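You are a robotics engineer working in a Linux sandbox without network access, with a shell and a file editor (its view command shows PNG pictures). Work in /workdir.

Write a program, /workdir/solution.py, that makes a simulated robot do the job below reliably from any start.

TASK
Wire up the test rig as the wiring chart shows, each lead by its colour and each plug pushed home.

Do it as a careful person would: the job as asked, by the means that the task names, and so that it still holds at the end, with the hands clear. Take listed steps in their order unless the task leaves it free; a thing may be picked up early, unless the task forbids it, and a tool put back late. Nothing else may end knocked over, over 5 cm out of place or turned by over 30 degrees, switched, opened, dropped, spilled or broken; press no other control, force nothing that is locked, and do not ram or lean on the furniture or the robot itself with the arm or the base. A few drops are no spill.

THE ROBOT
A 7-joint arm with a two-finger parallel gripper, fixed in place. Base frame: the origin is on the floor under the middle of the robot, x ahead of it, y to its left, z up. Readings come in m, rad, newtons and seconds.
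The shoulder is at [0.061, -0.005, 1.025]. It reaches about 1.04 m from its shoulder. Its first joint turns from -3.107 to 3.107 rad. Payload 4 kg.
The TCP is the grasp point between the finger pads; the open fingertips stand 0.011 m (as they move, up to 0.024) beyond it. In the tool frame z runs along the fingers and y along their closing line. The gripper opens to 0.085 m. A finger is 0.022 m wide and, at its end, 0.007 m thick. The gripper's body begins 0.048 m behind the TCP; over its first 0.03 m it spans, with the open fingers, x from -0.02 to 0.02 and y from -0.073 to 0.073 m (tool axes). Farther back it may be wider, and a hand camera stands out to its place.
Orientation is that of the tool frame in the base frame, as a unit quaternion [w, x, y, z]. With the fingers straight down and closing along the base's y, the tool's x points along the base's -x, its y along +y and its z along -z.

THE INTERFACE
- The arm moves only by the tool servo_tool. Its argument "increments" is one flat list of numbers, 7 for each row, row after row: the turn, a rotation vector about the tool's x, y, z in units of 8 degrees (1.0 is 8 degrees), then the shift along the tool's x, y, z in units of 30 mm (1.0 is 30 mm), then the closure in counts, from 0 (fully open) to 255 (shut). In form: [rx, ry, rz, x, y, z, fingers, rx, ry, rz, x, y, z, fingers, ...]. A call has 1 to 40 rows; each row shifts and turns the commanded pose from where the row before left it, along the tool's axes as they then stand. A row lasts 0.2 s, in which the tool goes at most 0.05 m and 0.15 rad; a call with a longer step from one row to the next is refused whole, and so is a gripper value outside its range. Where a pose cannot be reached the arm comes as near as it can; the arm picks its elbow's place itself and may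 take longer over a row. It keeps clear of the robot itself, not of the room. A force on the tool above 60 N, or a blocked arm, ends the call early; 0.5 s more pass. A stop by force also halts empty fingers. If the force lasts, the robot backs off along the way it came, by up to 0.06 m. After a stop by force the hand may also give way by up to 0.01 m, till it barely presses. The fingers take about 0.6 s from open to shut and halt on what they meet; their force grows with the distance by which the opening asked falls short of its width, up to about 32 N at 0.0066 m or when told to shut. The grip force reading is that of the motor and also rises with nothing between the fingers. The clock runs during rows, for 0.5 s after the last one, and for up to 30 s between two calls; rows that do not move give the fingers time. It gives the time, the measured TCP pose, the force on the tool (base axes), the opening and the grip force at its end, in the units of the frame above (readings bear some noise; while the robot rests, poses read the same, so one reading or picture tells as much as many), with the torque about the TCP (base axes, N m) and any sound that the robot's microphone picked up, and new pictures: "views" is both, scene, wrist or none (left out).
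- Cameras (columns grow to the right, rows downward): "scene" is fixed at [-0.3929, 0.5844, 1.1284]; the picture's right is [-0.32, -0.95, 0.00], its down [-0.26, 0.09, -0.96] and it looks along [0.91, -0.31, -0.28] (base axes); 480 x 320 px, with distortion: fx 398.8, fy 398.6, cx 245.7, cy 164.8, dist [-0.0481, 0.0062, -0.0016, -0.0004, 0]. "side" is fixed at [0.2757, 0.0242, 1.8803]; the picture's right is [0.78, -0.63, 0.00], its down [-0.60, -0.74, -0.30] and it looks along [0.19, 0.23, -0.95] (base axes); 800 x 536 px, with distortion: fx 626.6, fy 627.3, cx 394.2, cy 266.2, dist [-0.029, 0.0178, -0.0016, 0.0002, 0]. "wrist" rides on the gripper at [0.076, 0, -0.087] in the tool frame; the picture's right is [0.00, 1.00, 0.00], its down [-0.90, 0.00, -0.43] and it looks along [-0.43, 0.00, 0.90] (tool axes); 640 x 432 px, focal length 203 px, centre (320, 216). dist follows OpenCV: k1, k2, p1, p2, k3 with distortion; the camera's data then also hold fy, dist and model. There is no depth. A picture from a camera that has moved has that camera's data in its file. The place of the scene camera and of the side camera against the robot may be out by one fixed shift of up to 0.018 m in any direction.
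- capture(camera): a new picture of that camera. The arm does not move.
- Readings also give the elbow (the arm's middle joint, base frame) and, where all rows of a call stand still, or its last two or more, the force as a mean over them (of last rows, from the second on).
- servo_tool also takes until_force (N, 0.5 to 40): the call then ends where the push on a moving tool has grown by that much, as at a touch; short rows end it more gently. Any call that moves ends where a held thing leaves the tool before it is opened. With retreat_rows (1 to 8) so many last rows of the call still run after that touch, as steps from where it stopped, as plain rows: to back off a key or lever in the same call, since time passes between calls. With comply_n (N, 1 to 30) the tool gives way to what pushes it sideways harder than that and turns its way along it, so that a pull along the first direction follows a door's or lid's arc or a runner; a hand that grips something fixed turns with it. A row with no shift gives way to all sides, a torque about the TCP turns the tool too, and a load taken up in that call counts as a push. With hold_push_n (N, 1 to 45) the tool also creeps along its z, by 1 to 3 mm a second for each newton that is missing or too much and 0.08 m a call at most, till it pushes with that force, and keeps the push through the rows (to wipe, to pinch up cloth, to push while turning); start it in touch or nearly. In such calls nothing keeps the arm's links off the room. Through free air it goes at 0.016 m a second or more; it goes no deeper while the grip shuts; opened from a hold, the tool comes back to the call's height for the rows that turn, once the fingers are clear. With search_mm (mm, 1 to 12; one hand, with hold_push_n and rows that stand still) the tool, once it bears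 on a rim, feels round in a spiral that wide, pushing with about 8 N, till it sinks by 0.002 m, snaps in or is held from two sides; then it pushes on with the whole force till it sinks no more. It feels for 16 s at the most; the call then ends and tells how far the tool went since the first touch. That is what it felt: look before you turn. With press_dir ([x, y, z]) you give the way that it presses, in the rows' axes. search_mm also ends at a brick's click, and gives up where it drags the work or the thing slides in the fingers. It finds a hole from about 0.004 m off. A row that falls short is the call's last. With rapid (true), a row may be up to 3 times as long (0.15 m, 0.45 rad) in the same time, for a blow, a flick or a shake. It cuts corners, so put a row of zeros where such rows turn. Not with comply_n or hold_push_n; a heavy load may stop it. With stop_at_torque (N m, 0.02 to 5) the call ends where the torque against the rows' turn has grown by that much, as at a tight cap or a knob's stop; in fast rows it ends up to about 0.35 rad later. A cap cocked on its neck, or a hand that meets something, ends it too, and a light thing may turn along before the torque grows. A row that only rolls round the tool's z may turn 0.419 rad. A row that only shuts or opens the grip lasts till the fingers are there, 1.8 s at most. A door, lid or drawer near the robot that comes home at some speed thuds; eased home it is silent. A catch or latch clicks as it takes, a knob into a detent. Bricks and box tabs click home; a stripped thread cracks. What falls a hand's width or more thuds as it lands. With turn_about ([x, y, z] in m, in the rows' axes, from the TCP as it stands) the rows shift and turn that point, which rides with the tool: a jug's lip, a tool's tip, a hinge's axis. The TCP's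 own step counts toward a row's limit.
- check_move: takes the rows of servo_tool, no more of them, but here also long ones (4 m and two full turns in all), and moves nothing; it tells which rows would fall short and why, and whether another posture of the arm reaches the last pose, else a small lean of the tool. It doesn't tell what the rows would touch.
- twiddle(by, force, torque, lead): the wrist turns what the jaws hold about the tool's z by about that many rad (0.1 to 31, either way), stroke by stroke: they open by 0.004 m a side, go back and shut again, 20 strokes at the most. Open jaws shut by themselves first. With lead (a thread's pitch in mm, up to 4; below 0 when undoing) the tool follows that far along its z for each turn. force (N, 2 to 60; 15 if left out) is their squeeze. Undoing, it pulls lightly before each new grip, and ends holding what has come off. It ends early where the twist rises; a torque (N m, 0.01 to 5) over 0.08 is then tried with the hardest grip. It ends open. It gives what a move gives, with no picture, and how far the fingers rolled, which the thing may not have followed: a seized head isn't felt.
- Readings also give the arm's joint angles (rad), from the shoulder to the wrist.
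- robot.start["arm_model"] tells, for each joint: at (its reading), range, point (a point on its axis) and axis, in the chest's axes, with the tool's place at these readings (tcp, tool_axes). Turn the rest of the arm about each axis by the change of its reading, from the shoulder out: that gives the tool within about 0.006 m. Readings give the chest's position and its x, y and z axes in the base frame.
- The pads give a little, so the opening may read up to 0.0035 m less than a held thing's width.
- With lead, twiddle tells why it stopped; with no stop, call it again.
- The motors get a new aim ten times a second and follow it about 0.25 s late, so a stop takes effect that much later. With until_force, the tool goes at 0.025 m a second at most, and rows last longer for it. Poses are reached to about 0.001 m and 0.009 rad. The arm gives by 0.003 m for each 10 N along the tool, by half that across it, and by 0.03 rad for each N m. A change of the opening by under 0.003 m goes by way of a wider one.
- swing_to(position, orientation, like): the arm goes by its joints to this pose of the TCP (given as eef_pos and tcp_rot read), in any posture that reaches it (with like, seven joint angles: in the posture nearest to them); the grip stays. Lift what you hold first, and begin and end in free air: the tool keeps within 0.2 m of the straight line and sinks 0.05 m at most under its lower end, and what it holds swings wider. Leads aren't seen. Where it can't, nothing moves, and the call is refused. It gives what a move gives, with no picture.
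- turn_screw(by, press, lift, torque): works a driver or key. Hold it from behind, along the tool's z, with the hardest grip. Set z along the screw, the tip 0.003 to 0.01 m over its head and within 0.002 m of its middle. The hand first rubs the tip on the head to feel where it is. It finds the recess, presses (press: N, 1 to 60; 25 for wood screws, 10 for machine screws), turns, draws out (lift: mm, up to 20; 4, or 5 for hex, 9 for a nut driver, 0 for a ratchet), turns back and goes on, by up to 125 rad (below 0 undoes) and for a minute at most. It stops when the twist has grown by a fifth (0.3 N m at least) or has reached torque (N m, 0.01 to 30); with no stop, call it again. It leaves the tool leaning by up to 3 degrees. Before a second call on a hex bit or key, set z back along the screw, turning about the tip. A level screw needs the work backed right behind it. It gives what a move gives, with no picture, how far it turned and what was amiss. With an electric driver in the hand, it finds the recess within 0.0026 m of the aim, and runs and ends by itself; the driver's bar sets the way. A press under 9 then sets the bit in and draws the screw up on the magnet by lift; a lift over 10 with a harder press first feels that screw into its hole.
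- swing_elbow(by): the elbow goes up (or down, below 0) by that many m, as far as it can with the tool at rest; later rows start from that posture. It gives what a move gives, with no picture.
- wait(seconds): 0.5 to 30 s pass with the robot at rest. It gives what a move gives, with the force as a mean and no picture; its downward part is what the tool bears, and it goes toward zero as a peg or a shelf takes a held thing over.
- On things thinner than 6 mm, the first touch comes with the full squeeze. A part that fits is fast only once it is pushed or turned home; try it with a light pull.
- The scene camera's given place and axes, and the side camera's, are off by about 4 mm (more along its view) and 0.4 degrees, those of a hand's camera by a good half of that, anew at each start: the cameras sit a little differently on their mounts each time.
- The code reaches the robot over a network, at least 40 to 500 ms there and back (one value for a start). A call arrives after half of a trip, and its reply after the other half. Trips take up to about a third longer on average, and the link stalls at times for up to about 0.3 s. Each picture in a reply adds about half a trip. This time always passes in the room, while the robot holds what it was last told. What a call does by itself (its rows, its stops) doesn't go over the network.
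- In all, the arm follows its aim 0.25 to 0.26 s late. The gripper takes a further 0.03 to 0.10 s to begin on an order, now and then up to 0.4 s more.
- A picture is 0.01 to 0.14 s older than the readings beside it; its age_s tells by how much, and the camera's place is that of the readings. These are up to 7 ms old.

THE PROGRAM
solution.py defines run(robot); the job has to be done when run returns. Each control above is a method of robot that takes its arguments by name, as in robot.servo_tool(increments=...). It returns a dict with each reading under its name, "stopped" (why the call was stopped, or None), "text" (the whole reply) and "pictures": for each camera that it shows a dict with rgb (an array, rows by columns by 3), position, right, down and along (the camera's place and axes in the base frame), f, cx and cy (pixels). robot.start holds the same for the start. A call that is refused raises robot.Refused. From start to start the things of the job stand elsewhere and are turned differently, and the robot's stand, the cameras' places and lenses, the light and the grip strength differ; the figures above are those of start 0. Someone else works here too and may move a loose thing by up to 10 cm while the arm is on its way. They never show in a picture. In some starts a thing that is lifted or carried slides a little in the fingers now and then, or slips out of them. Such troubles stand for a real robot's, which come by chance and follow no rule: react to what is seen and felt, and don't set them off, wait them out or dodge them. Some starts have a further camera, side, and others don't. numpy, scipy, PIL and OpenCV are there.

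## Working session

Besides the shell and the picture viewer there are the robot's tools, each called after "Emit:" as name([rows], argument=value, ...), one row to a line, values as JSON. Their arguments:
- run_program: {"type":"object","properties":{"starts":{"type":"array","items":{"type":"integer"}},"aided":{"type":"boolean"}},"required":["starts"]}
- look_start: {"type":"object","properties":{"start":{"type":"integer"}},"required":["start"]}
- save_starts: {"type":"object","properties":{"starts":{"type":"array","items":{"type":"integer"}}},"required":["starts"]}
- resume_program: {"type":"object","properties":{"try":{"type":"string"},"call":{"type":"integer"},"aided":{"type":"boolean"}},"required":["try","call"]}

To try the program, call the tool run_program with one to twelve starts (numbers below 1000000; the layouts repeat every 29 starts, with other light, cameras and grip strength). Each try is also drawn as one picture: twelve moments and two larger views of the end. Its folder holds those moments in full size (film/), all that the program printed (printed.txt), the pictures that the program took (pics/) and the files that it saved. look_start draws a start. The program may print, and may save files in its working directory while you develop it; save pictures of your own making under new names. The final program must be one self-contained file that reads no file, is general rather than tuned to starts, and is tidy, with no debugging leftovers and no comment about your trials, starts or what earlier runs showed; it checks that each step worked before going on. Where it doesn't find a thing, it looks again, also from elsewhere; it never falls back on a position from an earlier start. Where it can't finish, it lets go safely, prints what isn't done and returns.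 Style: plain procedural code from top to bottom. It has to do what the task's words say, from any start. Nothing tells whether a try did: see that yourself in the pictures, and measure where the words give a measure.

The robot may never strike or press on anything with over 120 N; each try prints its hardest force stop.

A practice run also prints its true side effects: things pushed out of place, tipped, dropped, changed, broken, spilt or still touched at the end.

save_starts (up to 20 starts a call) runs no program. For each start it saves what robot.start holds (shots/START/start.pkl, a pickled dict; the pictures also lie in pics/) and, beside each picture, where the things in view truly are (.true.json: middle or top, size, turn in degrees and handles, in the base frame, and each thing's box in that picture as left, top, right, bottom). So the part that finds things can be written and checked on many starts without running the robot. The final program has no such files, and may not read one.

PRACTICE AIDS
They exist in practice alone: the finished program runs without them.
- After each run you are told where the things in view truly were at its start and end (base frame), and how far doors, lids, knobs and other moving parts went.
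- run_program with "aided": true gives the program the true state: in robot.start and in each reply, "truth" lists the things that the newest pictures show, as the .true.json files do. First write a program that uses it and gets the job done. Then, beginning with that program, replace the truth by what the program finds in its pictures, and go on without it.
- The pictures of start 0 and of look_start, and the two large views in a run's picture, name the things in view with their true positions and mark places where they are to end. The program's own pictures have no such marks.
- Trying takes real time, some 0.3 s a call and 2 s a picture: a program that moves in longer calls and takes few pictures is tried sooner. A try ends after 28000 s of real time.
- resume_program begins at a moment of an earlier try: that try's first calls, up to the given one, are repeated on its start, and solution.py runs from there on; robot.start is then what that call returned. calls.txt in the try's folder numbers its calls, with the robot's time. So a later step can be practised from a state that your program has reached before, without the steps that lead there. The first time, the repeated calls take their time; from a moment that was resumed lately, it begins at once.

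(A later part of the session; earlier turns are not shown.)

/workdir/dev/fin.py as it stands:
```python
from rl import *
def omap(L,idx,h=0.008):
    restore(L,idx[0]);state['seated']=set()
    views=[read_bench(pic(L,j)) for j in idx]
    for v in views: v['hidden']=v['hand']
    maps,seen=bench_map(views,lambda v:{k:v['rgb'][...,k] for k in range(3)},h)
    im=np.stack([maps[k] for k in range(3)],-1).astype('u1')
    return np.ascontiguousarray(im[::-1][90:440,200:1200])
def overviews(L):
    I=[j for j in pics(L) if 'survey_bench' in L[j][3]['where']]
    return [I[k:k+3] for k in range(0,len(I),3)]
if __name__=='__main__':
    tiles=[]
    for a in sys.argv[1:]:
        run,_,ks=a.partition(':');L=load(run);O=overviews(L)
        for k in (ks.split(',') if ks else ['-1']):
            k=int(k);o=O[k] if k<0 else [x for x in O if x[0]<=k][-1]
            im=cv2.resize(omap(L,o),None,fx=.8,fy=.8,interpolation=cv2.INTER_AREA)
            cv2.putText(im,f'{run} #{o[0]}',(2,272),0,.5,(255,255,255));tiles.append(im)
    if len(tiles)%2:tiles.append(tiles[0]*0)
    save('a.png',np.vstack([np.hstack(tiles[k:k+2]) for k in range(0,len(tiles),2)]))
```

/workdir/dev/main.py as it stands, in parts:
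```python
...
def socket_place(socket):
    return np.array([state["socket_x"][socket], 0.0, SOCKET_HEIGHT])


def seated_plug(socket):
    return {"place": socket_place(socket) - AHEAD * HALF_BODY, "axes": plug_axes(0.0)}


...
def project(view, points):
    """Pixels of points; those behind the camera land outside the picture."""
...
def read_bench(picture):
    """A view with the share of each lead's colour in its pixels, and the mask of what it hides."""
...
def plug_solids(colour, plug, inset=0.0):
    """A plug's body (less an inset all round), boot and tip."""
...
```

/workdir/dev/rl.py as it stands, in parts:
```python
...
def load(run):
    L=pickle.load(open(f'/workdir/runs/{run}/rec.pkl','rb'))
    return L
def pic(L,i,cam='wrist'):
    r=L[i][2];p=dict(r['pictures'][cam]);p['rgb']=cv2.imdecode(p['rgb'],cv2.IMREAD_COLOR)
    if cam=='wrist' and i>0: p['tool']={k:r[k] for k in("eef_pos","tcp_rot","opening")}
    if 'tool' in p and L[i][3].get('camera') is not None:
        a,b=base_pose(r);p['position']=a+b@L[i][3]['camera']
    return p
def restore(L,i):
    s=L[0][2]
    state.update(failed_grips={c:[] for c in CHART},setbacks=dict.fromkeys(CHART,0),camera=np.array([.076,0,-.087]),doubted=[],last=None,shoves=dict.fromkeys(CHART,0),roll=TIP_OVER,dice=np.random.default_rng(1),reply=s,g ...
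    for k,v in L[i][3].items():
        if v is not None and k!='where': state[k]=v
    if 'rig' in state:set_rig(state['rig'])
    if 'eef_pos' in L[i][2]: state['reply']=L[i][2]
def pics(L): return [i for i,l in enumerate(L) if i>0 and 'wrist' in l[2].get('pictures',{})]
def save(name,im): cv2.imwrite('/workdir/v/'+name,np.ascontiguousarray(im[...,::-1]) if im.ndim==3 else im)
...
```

View /workdir/v/a.png

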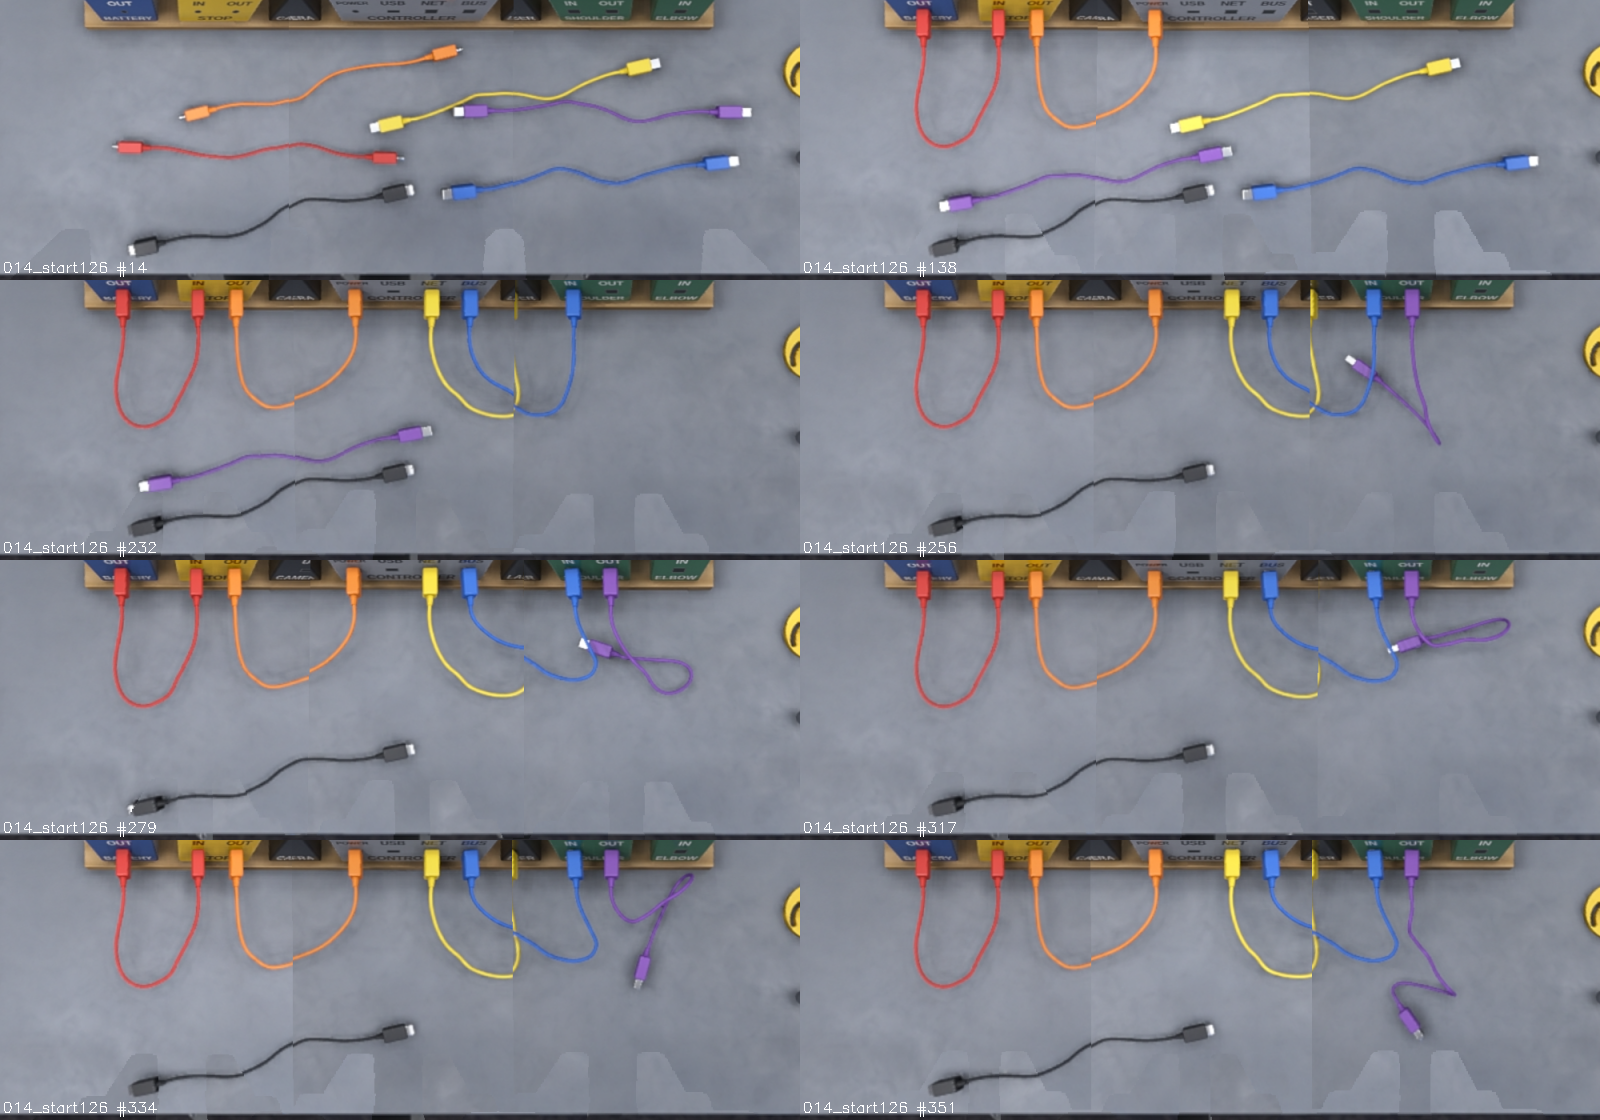

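```bash
cd /workdir; cat > dev/nt.sh <<'E'
#!/bin/sh
# compact notes
grep -E "^#[0-9]+ t=[0-9]+ (plan|PRINT|lay|via)" /workdir/runs/$1/notes.txt | sed -E 's/ t=[0-9]+//; s/np.float64//g; s/array//g; s/ back [-0-9.]+ gap [0-9.]+//; s/([0-9]\.[0-9]{2})[0-9]{2,}/\1/g; s/PRINT //; s/: stopped in row ([0-9]+).*/ r\1/; s/  +/ /g' | grep -v "plug is in" | cut -c1-125 | head -${2:-60}
E
chmod +x dev/nt.sh; for r in 117 121 139; do echo == $r; dev/nt.sh 014_start$r 44; done
```

```text
== 117
#19 plan orange 2 [-0.271 -0.047 0.007] yaw 93 tow 0.0 tilt 36 swivel -20 lift 5.5 cost 9.73 SHOVE for red
#25 lay at (([-0.36 , -0.24 , 0.007]), (0.42), 0.0) cost 2.50 1
#37 plan red 1 [-0.139 -0.077 0.007] yaw -90 tow 0.0 tilt 24 lift 1.5 cost 0.0 DIRECT
#59 plan red 0 [-0.465 -0.077 0.007] yaw 45 tow 0.0 tilt 24 lift 1.5 cost 1.39 DIRECT
#82 plan purple 10 [ 0.078 -0.088 0.007] yaw 90 tow 0.0 tilt 24 lift 1.5 cost 0.0 SHOVE for yellow
#86 lay at (([ 0.045, -0.225, 0.007]), (0.37), 0.0) cost 3.02 3
#98 plan yellow 6 [-0.041 -0.087 0.007] yaw 99 tow 0.0 tilt 24 lift 5.5 cost 2.83 DIRECT
#121 plan yellow 8 [ 0.267 -0.04 0.007] yaw -52 tow 0.0 tilt 24 swivel 20 lift 1.5 cost 4.17 DIRECT
#147 plan purple 11 [ 0.339 -0.101 0.007] yaw -69 tow 0.0 tilt 24 lift 1.5 cost 0.0 DIRECT
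#169 plan purple 10 [ 0.101 -0.179 0.01 ] yaw 110 tow 0.0 tilt 24 lift 5.5 cost 3.27 DIRECT
#196 the purple plug did not go in; taking a new grip
#196 lay at (([ 0.165, -0.18 , 0.007]), 0.0, 0.0) cost 4.53 121
#199 purple lead in hand: the lead is caught r3
#216 plan purple 10 [ 0.166 -0.18 0.015] yaw 84 tow 0.0 tilt 30 lift 1.5 cost 4.86 DIRECT
#239 plan orange 4 [-0.087 -0.092 0.007] yaw -50 tow 0.0 tilt 24 lift 1.5 cost 0.0 DIRECT
#262 orange lead in hand: the plug is no longer there
#275 plan orange 2 [-0.264 -0.213 0.007] yaw 114 tow 0.0 tilt 24 lift 5.5 cost 2.59 DIRECT
#298 plan blue 7 [ 0.135 -0.183 0.007] yaw 42 tow 0.0 tilt 24 lift 1.5 cost 0.0 DIRECT
#320 plan blue 9 [ 0.131 -0.122 0.002] yaw -165 tow 0.199 flip 180 tilt 13 lift 1.5 cost 19.17 SHOVE for blue
#325 lay at (([ 0.075, -0.105, 0.002]), 0.0, 0.0) cost 50.07 1
#338 plan blue 9 [ 0.216 -0.243 0.007] yaw -117 tow 0.0 tilt 24 lift 5.5 cost 2.67 DIRECT
#342 the blue plug lies on its narrow side; tipping it over
#342 lay at (([ 0.165, -0.24 , 0.007]), 0.0, -0.95) cost 4.34 121
#356 plan blue 9 [ 0.172 -0.283 0.007] yaw -146 tow 0.0 tilt 24 lift 5.5 cost 5.14 DIRECT
#361 the blue plug lies on its narrow side; tipping it over
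#361 lay at (([ 0.18 , -0.21 , 0.007]), 0.0, 0.95) cost 4.56 121
#375 plan blue 9 [ 0.202 -0.239 0.01 ] yaw -173 tow 0.0 tilt 24 lift 5.5 cost 4.55 DIRECT
#379 the blue plug lies on its narrow side; tipping it over
#379 lay at (([ 0.165, -0.24 , 0.007]), 0.0, -0.95) cost 4.63 123
#393 plan blue 9 [ 0.166 -0.266 0.007] yaw -175 tow 0.0 tilt 24 lift 5.5 cost 4.28 DIRECT
#397 the blue plug lies on its narrow side; tipping it over
#397 lay at (([ 0.225, -0.105, 0.007]), (1.00), 0.95) cost 6.87 121
#410 blue lead in hand: the plug is no longer there
#418 the plug in CONTROLLER BUS has come loose
#422 no lead in hand: the plug in the socket could not be gripped
#437 plan black 5 [-0.052 -0.279 0.006] yaw -88 tow 0.0 tilt 30 swivel -10 lift 1.5 cost 1.42 DIRECT
#461 plan black 3 [-0.223 -0.214 0.006] yaw 114 tow 0.0 tilt 24 lift 1.5 cost 0.0 DIRECT
#483 plan blue 9 [ 0.215 -0.109 0.013] yaw -94 tow 0.0 tilt 18 lift 1.5 cost 0.44 SHOVE for blue
#488 blue lead in hand: the fingers did not close on the lead alone
#504 plan blue 9 [ 0.215 -0.109 0.013] yaw -93 tow 0.0 tilt 30 lift 1.5 cost 3.661 SHOVE for blue
#511 blue lead in hand: the fingers did not close on the lead alone
#527 plan blue 9 [ 0.216 -0.109 0.013] yaw -93 tow 0.0 tilt 24 lift 1.5 cost 6.20 SHOVE for blue
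#531 blue lead in hand: the fingers did not close on the lead alone
#547 plan blue 9 [ 0.216 -0.108 0.013] yaw -94 tow 0.0 flip 180 tilt 13 lift 1.5 cost 7.25 SHOVE for blue
== 121
#19 plan purple 11 [ 0.421 -0.079 0.007] yaw -87 tow 0.0 tilt 24 lift 1.5 cost 0.0 DIRECT
#45 plan purple 10 [ 0.106 -0.096 0.007] yaw 69 tow 0.0 tilt 24 lift 1.5 cost 0.0 DIRECT
#68 plan red 1 [ 0.016 -0.074 0.007] yaw -86 tow 0.0 tilt 24 lift 1.5 cost 0.0 SHOVE for orange
#72 lay at (([ 0.285, -0.255, 0.007]), (-0.33), 0.0) cost 3.463 3
#84 plan orange 2 [-0.464 -0.035 0.007] yaw 91 tow 0.0 tilt 24 lift 5.5 cost 3.27 DIRECT
#107 plan orange 4 [-0.092 -0.03 0.007] yaw -1 tow 0.0 tilt 24 lift 1.5 cost 0.59 DIRECT
#128 plan red 1 [ 0.284 -0.254 0.007] yaw -106 tow 0.0 tilt 24 lift 5.5 cost 2.35 DIRECT
#150 red lead in hand: the cord is no longer there
#163 plan red 0 [-0.011 -0.148 0.009] yaw 269 tow 0.0 flip 180 tilt 13 lift 5.5 cost 11.70 STAGE
#168 lay at (([-0.27 , -0.15 , 0.007]), (-1.82), 0.0) cost 6.35 121
#180 plan red 0 [-0.274 -0.165 0.007] yaw 111 tow 0.0 tilt 24 lift 5.5 cost 2.99 DIRECT
#203 plan black 5 [-0.059 -0.158 0.006] yaw -59 tow 0.0 tilt 24 lift 1.5 cost 0.0 DIRECT
#226 plan black 3 [-0.209 -0.233 0.006] yaw 120 tow 0.0 tilt 24 lift 1.5 cost 0.0 DIRECT
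#248 plan yellow 6 [ 0.029 -0.163 0.007] yaw 86 tow 0.0 tilt 24 lift 1.5 cost 1.26 SHOVE for blue
#252 lay at (([-0.075, -0.195, 0.007]), (0.06), 0.0) cost 0.87 3
#265 plan yellow 6 [-0.074 -0.194 0.007] yaw 90 tow 0.0 tilt 24 lift 5.5 cost 2.75 SHOVE for blue
#269 lay at (([-0.21 , -0.24 , 0.007]), (0.16), 0.0) cost 1.20 3
#282 plan yellow 6 [-0.207 -0.24 0.007] yaw 98 tow 0.0 tilt 24 lift 1.5 cost 0.93 SHOVE for blue
#286 lay at (([-0.27 , -0.24 , 0.007]), (0.03), 0.0) cost 0.52 3
#299 plan yellow 6 [-0.27 -0.238 0.007] yaw 99 tow 0.0 tilt 24 lift 5.5 cost 2.71 SHOVE for blue
#303 lay at (([-0.36 , -0.24 , 0.007]), (-0.05), 0.0) cost 0.72 3
#316 plan blue 9 [ 0.248 -0.23 0.007] yaw -94 tow 0.0 tilt 24 lift 1.5 cost 2.058 DIRECT
#341 plan blue 7 [-0.006 -0.201 0.007] yaw 112 tow 0.0 tilt 24 swivel -10 lift 5.5 cost 7.77 DIRECT
#365 plan yellow 8 [ 0.127 -0.049 0.012] yaw -16 tow 0.0 tilt 36 lift 1.5 cost 1.63 DIRECT
#400 plan yellow 6 [-0.102 -0.157 0.007] yaw 111 tow 0.0 tilt 24 lift 5.5 cost 4.58 DIRECT
#407 the yellow plug did not go in; taking a new grip
#407 lay at (([ 0. , -0.18 , 0.007]), 0.0, 0.0) cost 4.56 123
#420 plan yellow 6 [-0.046 -0.191 0.007] yaw 95 tow 0.0 tilt 24 lift 1.5 cost 1.69 DIRECT
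#446 the plug in CONTROLLER USB has come out
#473 plan black 5 [-0.001 -0.065 0.002] yaw -14 tow 0.073 tilt 13 lift 1.5 cost 15.23 STAGE
#480 lay at (([ 0. , -0.135, 0.002]), 0.0, 0.0) cost 10.58 1
#491 plan black 5 [ 0.006 -0.122 0.002] yaw -33 tow 0.037 flip 180 tilt 13 lift 1.5 cost 12.81 STAGE
#495 lay at (([ 0. , -0.18 , 0.002]), 0.0, 0.0) cost 1.59 1
#507 plan black 5 [ 0.019 -0.147 0.006] yaw -36 tow 0.0 tilt 24 lift 1.5 cost 0.42 DIRECT
#532 the plug in CONTROLLER USB has come out
#537 plan black 5 [-0.011 -0.074 0.002] yaw -33 tow 0.109 flip 180 lift 1.5 cost 17.276 STAGE
#541 lay at (([-0.075, -0.15 , 0.002]), 0.0, 0.0) cost 22.37 1
#553 plan black 5 [-0.046 -0.107 0.006] yaw 9 tow 0.0 tilt 24 lift 1.5 cost 0.047 DIRECT
#577 the plug in CONTROLLER USB has come out
#577 the plug in CONTROLLER NET has come loose
#588 no lead in hand: the plug does not go home
#603 black lead in hand: no grip was found
#616 black lead in hand: what lies there is not the plug
#630 yellow lead in hand: what lies there is not the plug
== 139
#18 plan purple 11 [ 0.422 -0.097 0.007] yaw -84 tow 0.0 tilt 24 lift 1.5 cost 0.0 DIRECT
#40 plan purple 10 [ 0.108 -0.134 0.007] yaw 83 tow 0.0 tilt 24 lift 1.5 cost 0.0 DIRECT
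#63 plan yellow 8 [ 0.263 -0.171 0.007] yaw -94 tow 0.0 tilt 24 lift 1.5 cost 0.0 SHOVE for blue
#67 lay at (([ 0.285, -0.27 , 0.007]), (-0.11), 0.0) cost 1.96 3
#80 plan blue 9 [ 0.234 -0.216 0.007] yaw -94 tow 0.0 tilt 24 lift 1.5 cost 0.0 DIRECT
#103 plan blue 7 [-0.008 -0.161 0.007] yaw 94 tow 0.0 tilt 24 lift 1.5 cost 0.52 DIRECT
#125 plan yellow 8 [ 0.285 -0.269 0.007] yaw -101 tow 0.0 tilt 24 lift 1.5 cost 0.0 DIRECT
#149 plan yellow 6 [-0.057 -0.208 0.007] yaw 105 tow 0.0 tilt 30 lift 1.5 cost 1.85 DIRECT
#172 plan red 1 [-0.006 -0.074 0.007] yaw -92 tow 0.0 tilt 24 lift 1.5 cost 0.0 SHOVE for orange
#176 lay at (([ 0.27 , -0.27 , 0.007]), (-0.31), 0.0) cost 3.81 3
#189 plan red 0 [-0.016 -0.128 0.01 ] yaw 52 tow 0.0 tilt 24 lift 5.5 cost 4.54 SHOVE for orange
#194 lay at (([-0.06 , -0.195, 0.007]), (0.44), 0.0) cost 0.64 3
#206 plan orange 2 [-0.292 -0.109 0.007] yaw 79 tow 0.0 tilt 24 lift 1.5 cost 0.62 SHOVE for orange
#211 lay at (([-0.315, -0.195, 0.007]), (0.34), 0.0) cost 1.42 3
#223 plan orange 4 [-0.001 -0.138 0.007] yaw -77 tow 0.0 tilt 24 lift 1.5 cost 0.0 DIRECT
#246 plan orange 2 [-0.278 -0.19 0.007] yaw 107 tow 0.0 tilt 24 lift 1.5 cost 1.92 DIRECT
#270 plan black 5 [-0.038 -0.237 0.006] yaw -93 tow 0.0 tilt 24 lift 1.5 cost 0.0 DIRECT
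#293 plan black 3 [-0.225 -0.21 0.006] yaw 114 tow 0.0 tilt 24 lift 1.5 cost 0.0 DIRECT
#316 plan red 1 [ 0.25 -0.263 0.007] yaw -101 tow 0.0 tilt 24 lift 1.5 cost 0.0 DIRECT
#339 plan red 0 [-0.246 -0.125 0.009] yaw 350 tow 0.0 flip 180 lift 1.5 cost 8.76 STAGE
#343 lay at (([-0.27 , -0.15 , 0.007]), (-5.05), 0.0) cost 10.852 122
#345 red lead in hand: the lead is caught r40
#356 the plug in STOP IN has come out
#361 plan red 1 [ 0.102 -0.172 0.007] yaw -92 tow 0.0 tilt 24 lift 1.5 cost 3.50 SHOVE for red
#366 lay at (([ 0.405, -0.27 , 0.007]), (-0.23), 0.0) cost 3.87 3
#378 plan red 0 [ 0.237 -0.215 0.007] yaw 82 tow 0.0 tilt 24 lift 1.5 cost 0.10 DIRECT
#400 plan red 1 [-0.251 -0.126 0.007] yaw -127 tow 0.0 tilt 24 lift 5.5 cost 3.90 DIRECT
#430 All twelve plugs are home.
```

```bash
cd /workdir/dev; python3 fin.py 014_start121:17,128,163,365,400,420,473 014_start139:17,316,339 014_start117:17,169,298,320
```

```text
(no output)
```

View /workdir/v/a.png

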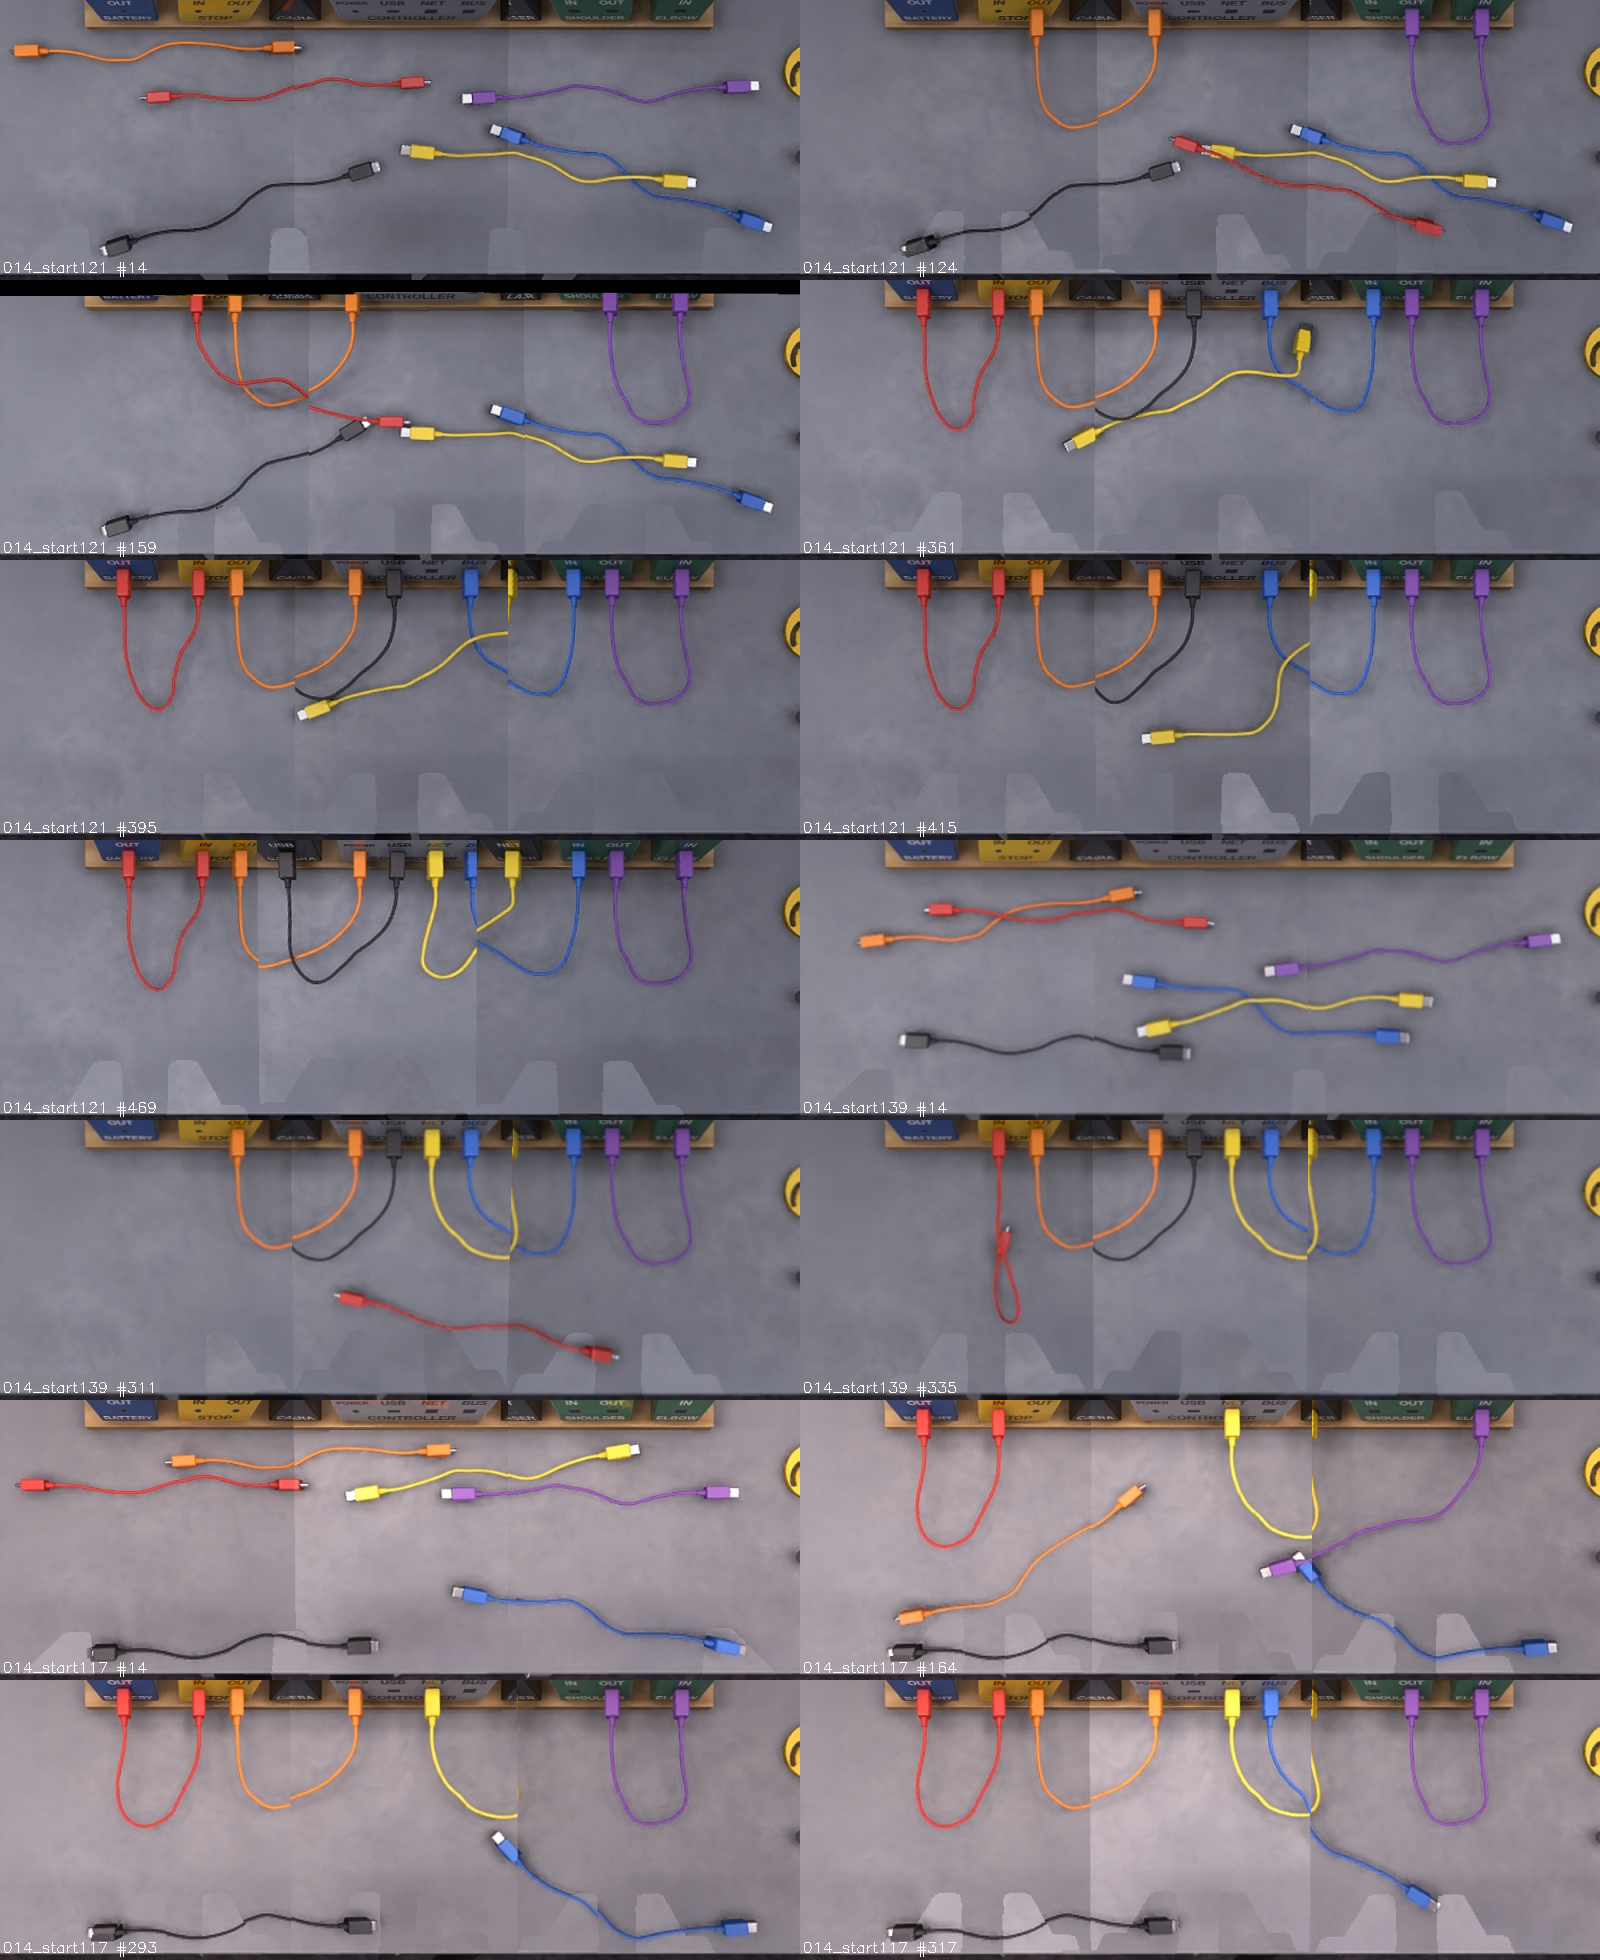

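```bash
cd /workdir/dev; python3 fin.py 014_start121:248,265,282,299,316,341 014_start139:63,80,172,189,206,223; grep -h " seat " ../runs/014_*/notes.txt | awk '{s=$4; printf "%s %.1f %.2f\n", s,$5,$6}' | sort -n | awk '{a[$1]=a[$1]" "$2"/"$3} END{for(i=0;i<12;i++)print i": "substr(a[i],1,330)}'
```

```text
0:  -0.1/0.00 -0.1/0.00 -0.1/0.00 -0.2/0.00 -0.2/0.00 -0.2/0.00 -0.2/0.00 -0.3/0.00 -0.3/0.00 -0.3/0.00 -0.3/0.00 -0.3/0.00 -0.3/0.00 -0.3/0.00 -0.3/0.00 -0.3/0.00 -0.3/0.00 -0.3/0.00 -0.3/0.00 -0.4/0.00 -0.4/0.00 -0.4/0.00 -0.4/0.00 -0.4/0.00 -0.4/0.00 -0.4/0.00 -0.5/0.00 -0.5/0.00 -0.5/0.00 -0.5/0.00 -0.5/0.00 -0.5/0.00 -0.5/0.00
1:  -0.2/0.00 -0.2/0.00 -0.2/0.01 -0.2/0.01 -0.2/0.01 -0.3/0.00 -0.3/0.00 -0.3/0.01 -0.3/0.01 -0.3/0.01 -0.3/0.01 -0.3/0.01 -0.4/0.00 -0.4/0.00 -0.4/0.00 -0.4/0.00 -0.4/0.01 -0.4/0.01 -0.4/0.01 -0.4/0.01 -0.5/0.00 -0.5/0.00 -0.5/0.00 -0.5/0.01 -0.5/0.01 -0.5/0.01 -0.5/0.01 -0.5/0.01 -0.5/0.01 -0.6/0.00 -0.6/0.00 -0.6/0.00 -0.6/0.00
2:  -0.1/0.00 -0.3/0.00 -0.3/0.00 -0.3/0.00 -0.3/0.00 -0.4/0.00 -0.4/0.00 -0.5/0.00 -0.5/0.00 -0.5/0.00 -0.5/0.00 -0.5/0.00 -0.6/0.00 -0.6/0.00 -0.6/0.00 -0.6/0.00 -0.7/0.00 -0.7/0.00 -0.7/0.00 -0.7/0.00 -0.7/0.00 -0.7/0.00 -0.7/0.00 -0.7/0.01 -0.7/0.01 -0.8/0.00 -0.8/0.00 -0.8/0.00 -0.8/0.00 -0.8/0.00 -0.8/0.00 -0.8/0.00 -0.9/0.00
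3:  -0.3/0.01 -0.3/0.09 -0.3/0.09 -0.3/0.10 -0.4/0.00 -0.4/0.01 -0.4/0.02 -0.4/0.05 -0.4/0.08 -0.4/0.09 -0.4/0.10 -0.4/0.11 -0.4/0.26 -0.5/0.00 -0.5/0.01 -0.5/0.02 -0.5/0.06 -0.5/0.07 -0.5/0.08 -0.5/0.09 -0.5/0.10 -0.5/0.10 -0.5/0.11 -0.5/0.18 -0.5/0.20 -0.5/0.26 -0.6/0.01 -0.6/0.07 -0.6/0.08 -0.6/0.09 -0.6/0.19 -0.7/0.01 -0.7/0.06
4:  -0.0/0.01 -0.0/0.02 -0.1/0.01 -0.1/0.01 -0.2/0.01 -0.2/0.01 -0.2/0.01 -0.3/0.01 -0.3/0.01 -0.3/0.01 -0.3/0.02 -0.4/0.01 -0.4/0.01 -0.4/0.01 -0.4/0.01 -0.4/0.01 -0.4/0.01 -0.4/0.01 -0.4/0.02 -0.4/0.02 -0.4/0.02 -0.5/0.00 -0.5/0.01 -0.5/0.01 -0.5/0.01 -0.5/0.01 -0.5/0.01 -0.5/0.01 -0.5/0.01 -0.5/0.01 -0.6/0.00 -0.6/0.00 -0.6/0.01
5:  -0.2/0.37 -0.3/0.25 -0.4/0.42 -0.5/0.43 -0.6/0.28 -0.6/0.37 -0.7/0.23 -0.7/0.35 -0.7/0.38 -0.7/0.40 -0.9/0.25 -0.9/0.30 -1.0/0.37 -1.1/0.43 2.1/0.50 2.2/0.52
6:  -0.3/0.01 -0.4/0.00 -0.4/0.01 -0.4/0.01 -0.4/0.02 -0.5/0.01 -0.5/0.01 -0.5/0.01 -0.5/0.02 -0.5/0.02 -0.6/0.00 -0.6/0.01 -0.7/0.00 -0.7/0.01 -0.7/0.01 -0.8/0.00 -0.8/0.01 -0.8/0.01 -0.8/0.01 0.4/0.02 0.5/0.00 0.5/0.00 0.5/0.01 0.6/0.02 0.7/0.01 0.7/0.01 0.7/0.01 0.7/0.02 0.8/0.02 3.8/0.19
7:  -0.1/0.01 -0.1/0.01 -0.2/0.00 -0.2/0.01 -0.2/0.01 -0.2/0.01 -0.3/0.00 -0.3/0.00 -0.3/0.01 -0.3/0.01 -0.3/0.01 -0.3/0.01 -0.3/0.01 -0.4/0.00 -0.4/0.01 -0.4/0.01 -0.4/0.01 -0.4/0.01 -0.4/0.01 -0.4/0.01 -0.4/0.01 -0.5/0.00 -0.5/0.01 -0.5/0.01 -0.5/0.01 -0.5/0.01 -0.5/0.01 -0.5/0.01 -0.6/0.00 -0.6/0.01 -0.6/0.09 -0.7/0.00 -0.7/0.01
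8:  -0.0/0.01 -0.0/0.01 -0.0/0.02 -0.1/0.01 -0.1/0.02 -0.1/0.02 -0.2/0.00 -0.2/0.01 -0.2/0.01 -0.2/0.02 -0.2/0.02 -0.2/0.02 -0.2/0.02 -0.2/0.02 -0.3/0.01 -0.3/0.01 -0.3/0.01 -0.3/0.02 -0.3/0.02 -0.3/0.02 -0.4/0.01 -0.4/0.01 -0.4/0.01 -0.4/0.01 -0.4/0.01 -0.4/0.01 -0.4/0.01 -0.4/0.01 -0.4/0.02 -0.4/0.02 -0.4/0.02 -0.5/0.00 -0.5/0.01
9:  -0.2/0.00 -0.2/0.00 -0.2/0.01 -0.3/0.00 -0.3/0.00 -0.4/0.00 -0.4/0.00 -0.4/0.00 -0.4/0.00 -0.4/0.01 -0.6/0.00 -0.6/0.00 -0.6/0.00 -0.6/0.00 -0.6/0.00 -0.6/0.00 -0.6/0.00 -0.6/0.00 -0.7/0.00 -0.7/0.00 -0.7/0.00 -0.8/0.00 -0.8/0.00 -0.8/0.00 -0.8/0.00 -0.9/0.00 -0.9/0.00 -1.0/0.00 -1.0/0.00 0.0/0.01 0.1/0.00 0.1/0.00 0.1/0.01
10:  -0.2/0.01 -0.3/0.01 -0.3/0.01 -0.4/0.00 -0.4/0.00 -0.4/0.00 -0.4/0.01 -0.4/0.01 -0.4/0.02 -0.5/0.00 -0.5/0.00 -0.5/0.01 -0.5/0.01 -0.5/0.01 -0.5/0.01 -0.5/0.02 -0.6/0.01 -0.6/0.01 -0.6/0.01 -0.6/0.01 -0.6/0.01 -0.6/0.01 -0.6/0.01 -0.6/0.01 -0.6/0.02 -0.7/0.00 -0.7/0.01 -0.7/0.01 -0.7/0.01 -0.7/0.01 -0.7/0.01 -0.7/0.01 -0.7/0.01
11:  -0.5/0.00 -0.5/0.00 -0.5/0.00 -0.5/0.00 -0.6/0.00 -0.6/0.00 -0.6/0.00 -0.6/0.00 -0.6/0.00 -0.6/0.00 -0.6/0.00 -0.6/0.00 -0.7/0.00 -0.7/0.00 -0.7/0.00 -0.7/0.00 -0.7/0.00 -0.7/0.00 -0.7/0.00 -0.7/0.00 -0.7/0.00 -0.7/0.00 -0.7/0.00 -0.7/0.00 -0.7/0.00 -0.8/0.00 -0.8/0.00 -0.8/0.00 -0.8/0.00 -0.8/0.00 -0.8/0.00 -0.9/0.00 -0.9/0.00
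```

View /workdir/v/a.png

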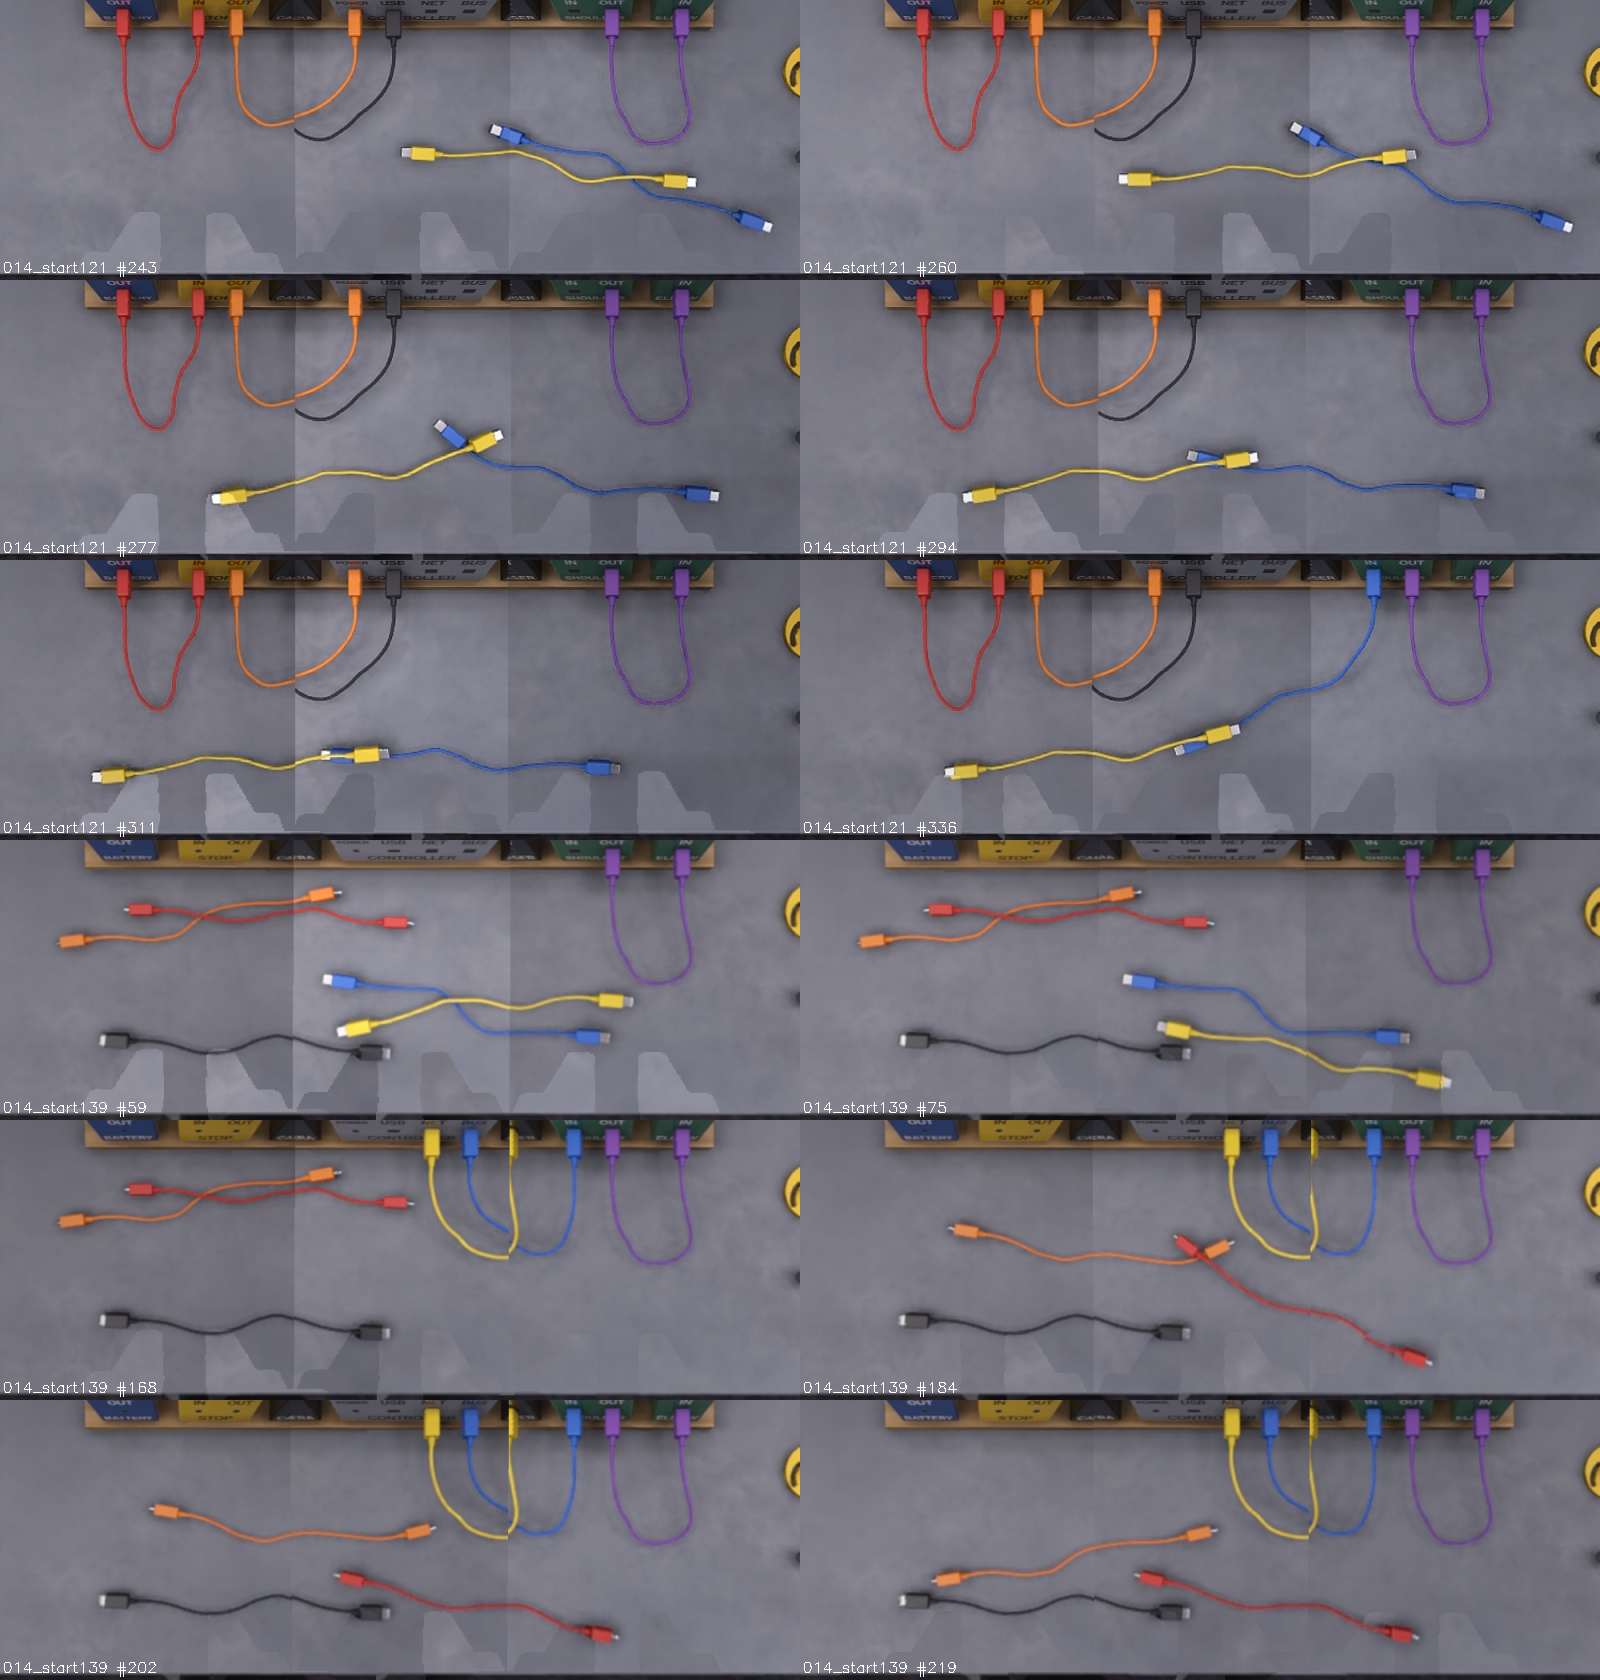

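```bash
cd /workdir/dev; cat > s1.py <<'E'
from rl import *
T=[]
for run in ['014_start121','014_start126','014_start117','014_start116','014_start139']:
    L=load(run);I=[j for j in pics(L) if 'check_seats' in L[j][3]['where']]
    G=[I[k:k+7] for k in range(0,len(I),7)];G=[g for g in G if 5 in L[g[0]][3]['seated']]
    g=G[0];restore(L,g[0]);views=[read_bench(pic(L,j)) for j in g]
    row=[]
    for s in (5,3):
      for v in sorted(views,key=lambda v:abs(v['place'][0]-socket_place(s)[0]))[:2]:
        c=project(v,seated_plug(s)['place']).astype(int)
        im=v['rgb'].copy()
        crop=cv2.resize(im[c[1]-40:c[1]+40,c[0]-40:c[0]+40],None,fx=3,fy=3,interpolation=cv2.INTER_CUBIC)
        for p in project(v,plug_solids('black',seated_plug(s))[0]): cv2.circle(crop,tuple(((p-c+40.5)*3).astype(int).tolist()),1,(0,255,0),-1)
        row.append(crop)
    T.append(np.hstack(row))
save('a.png',np.vstack(T[:4]))
E
python3 s1.py
```

```text
(no output)
```

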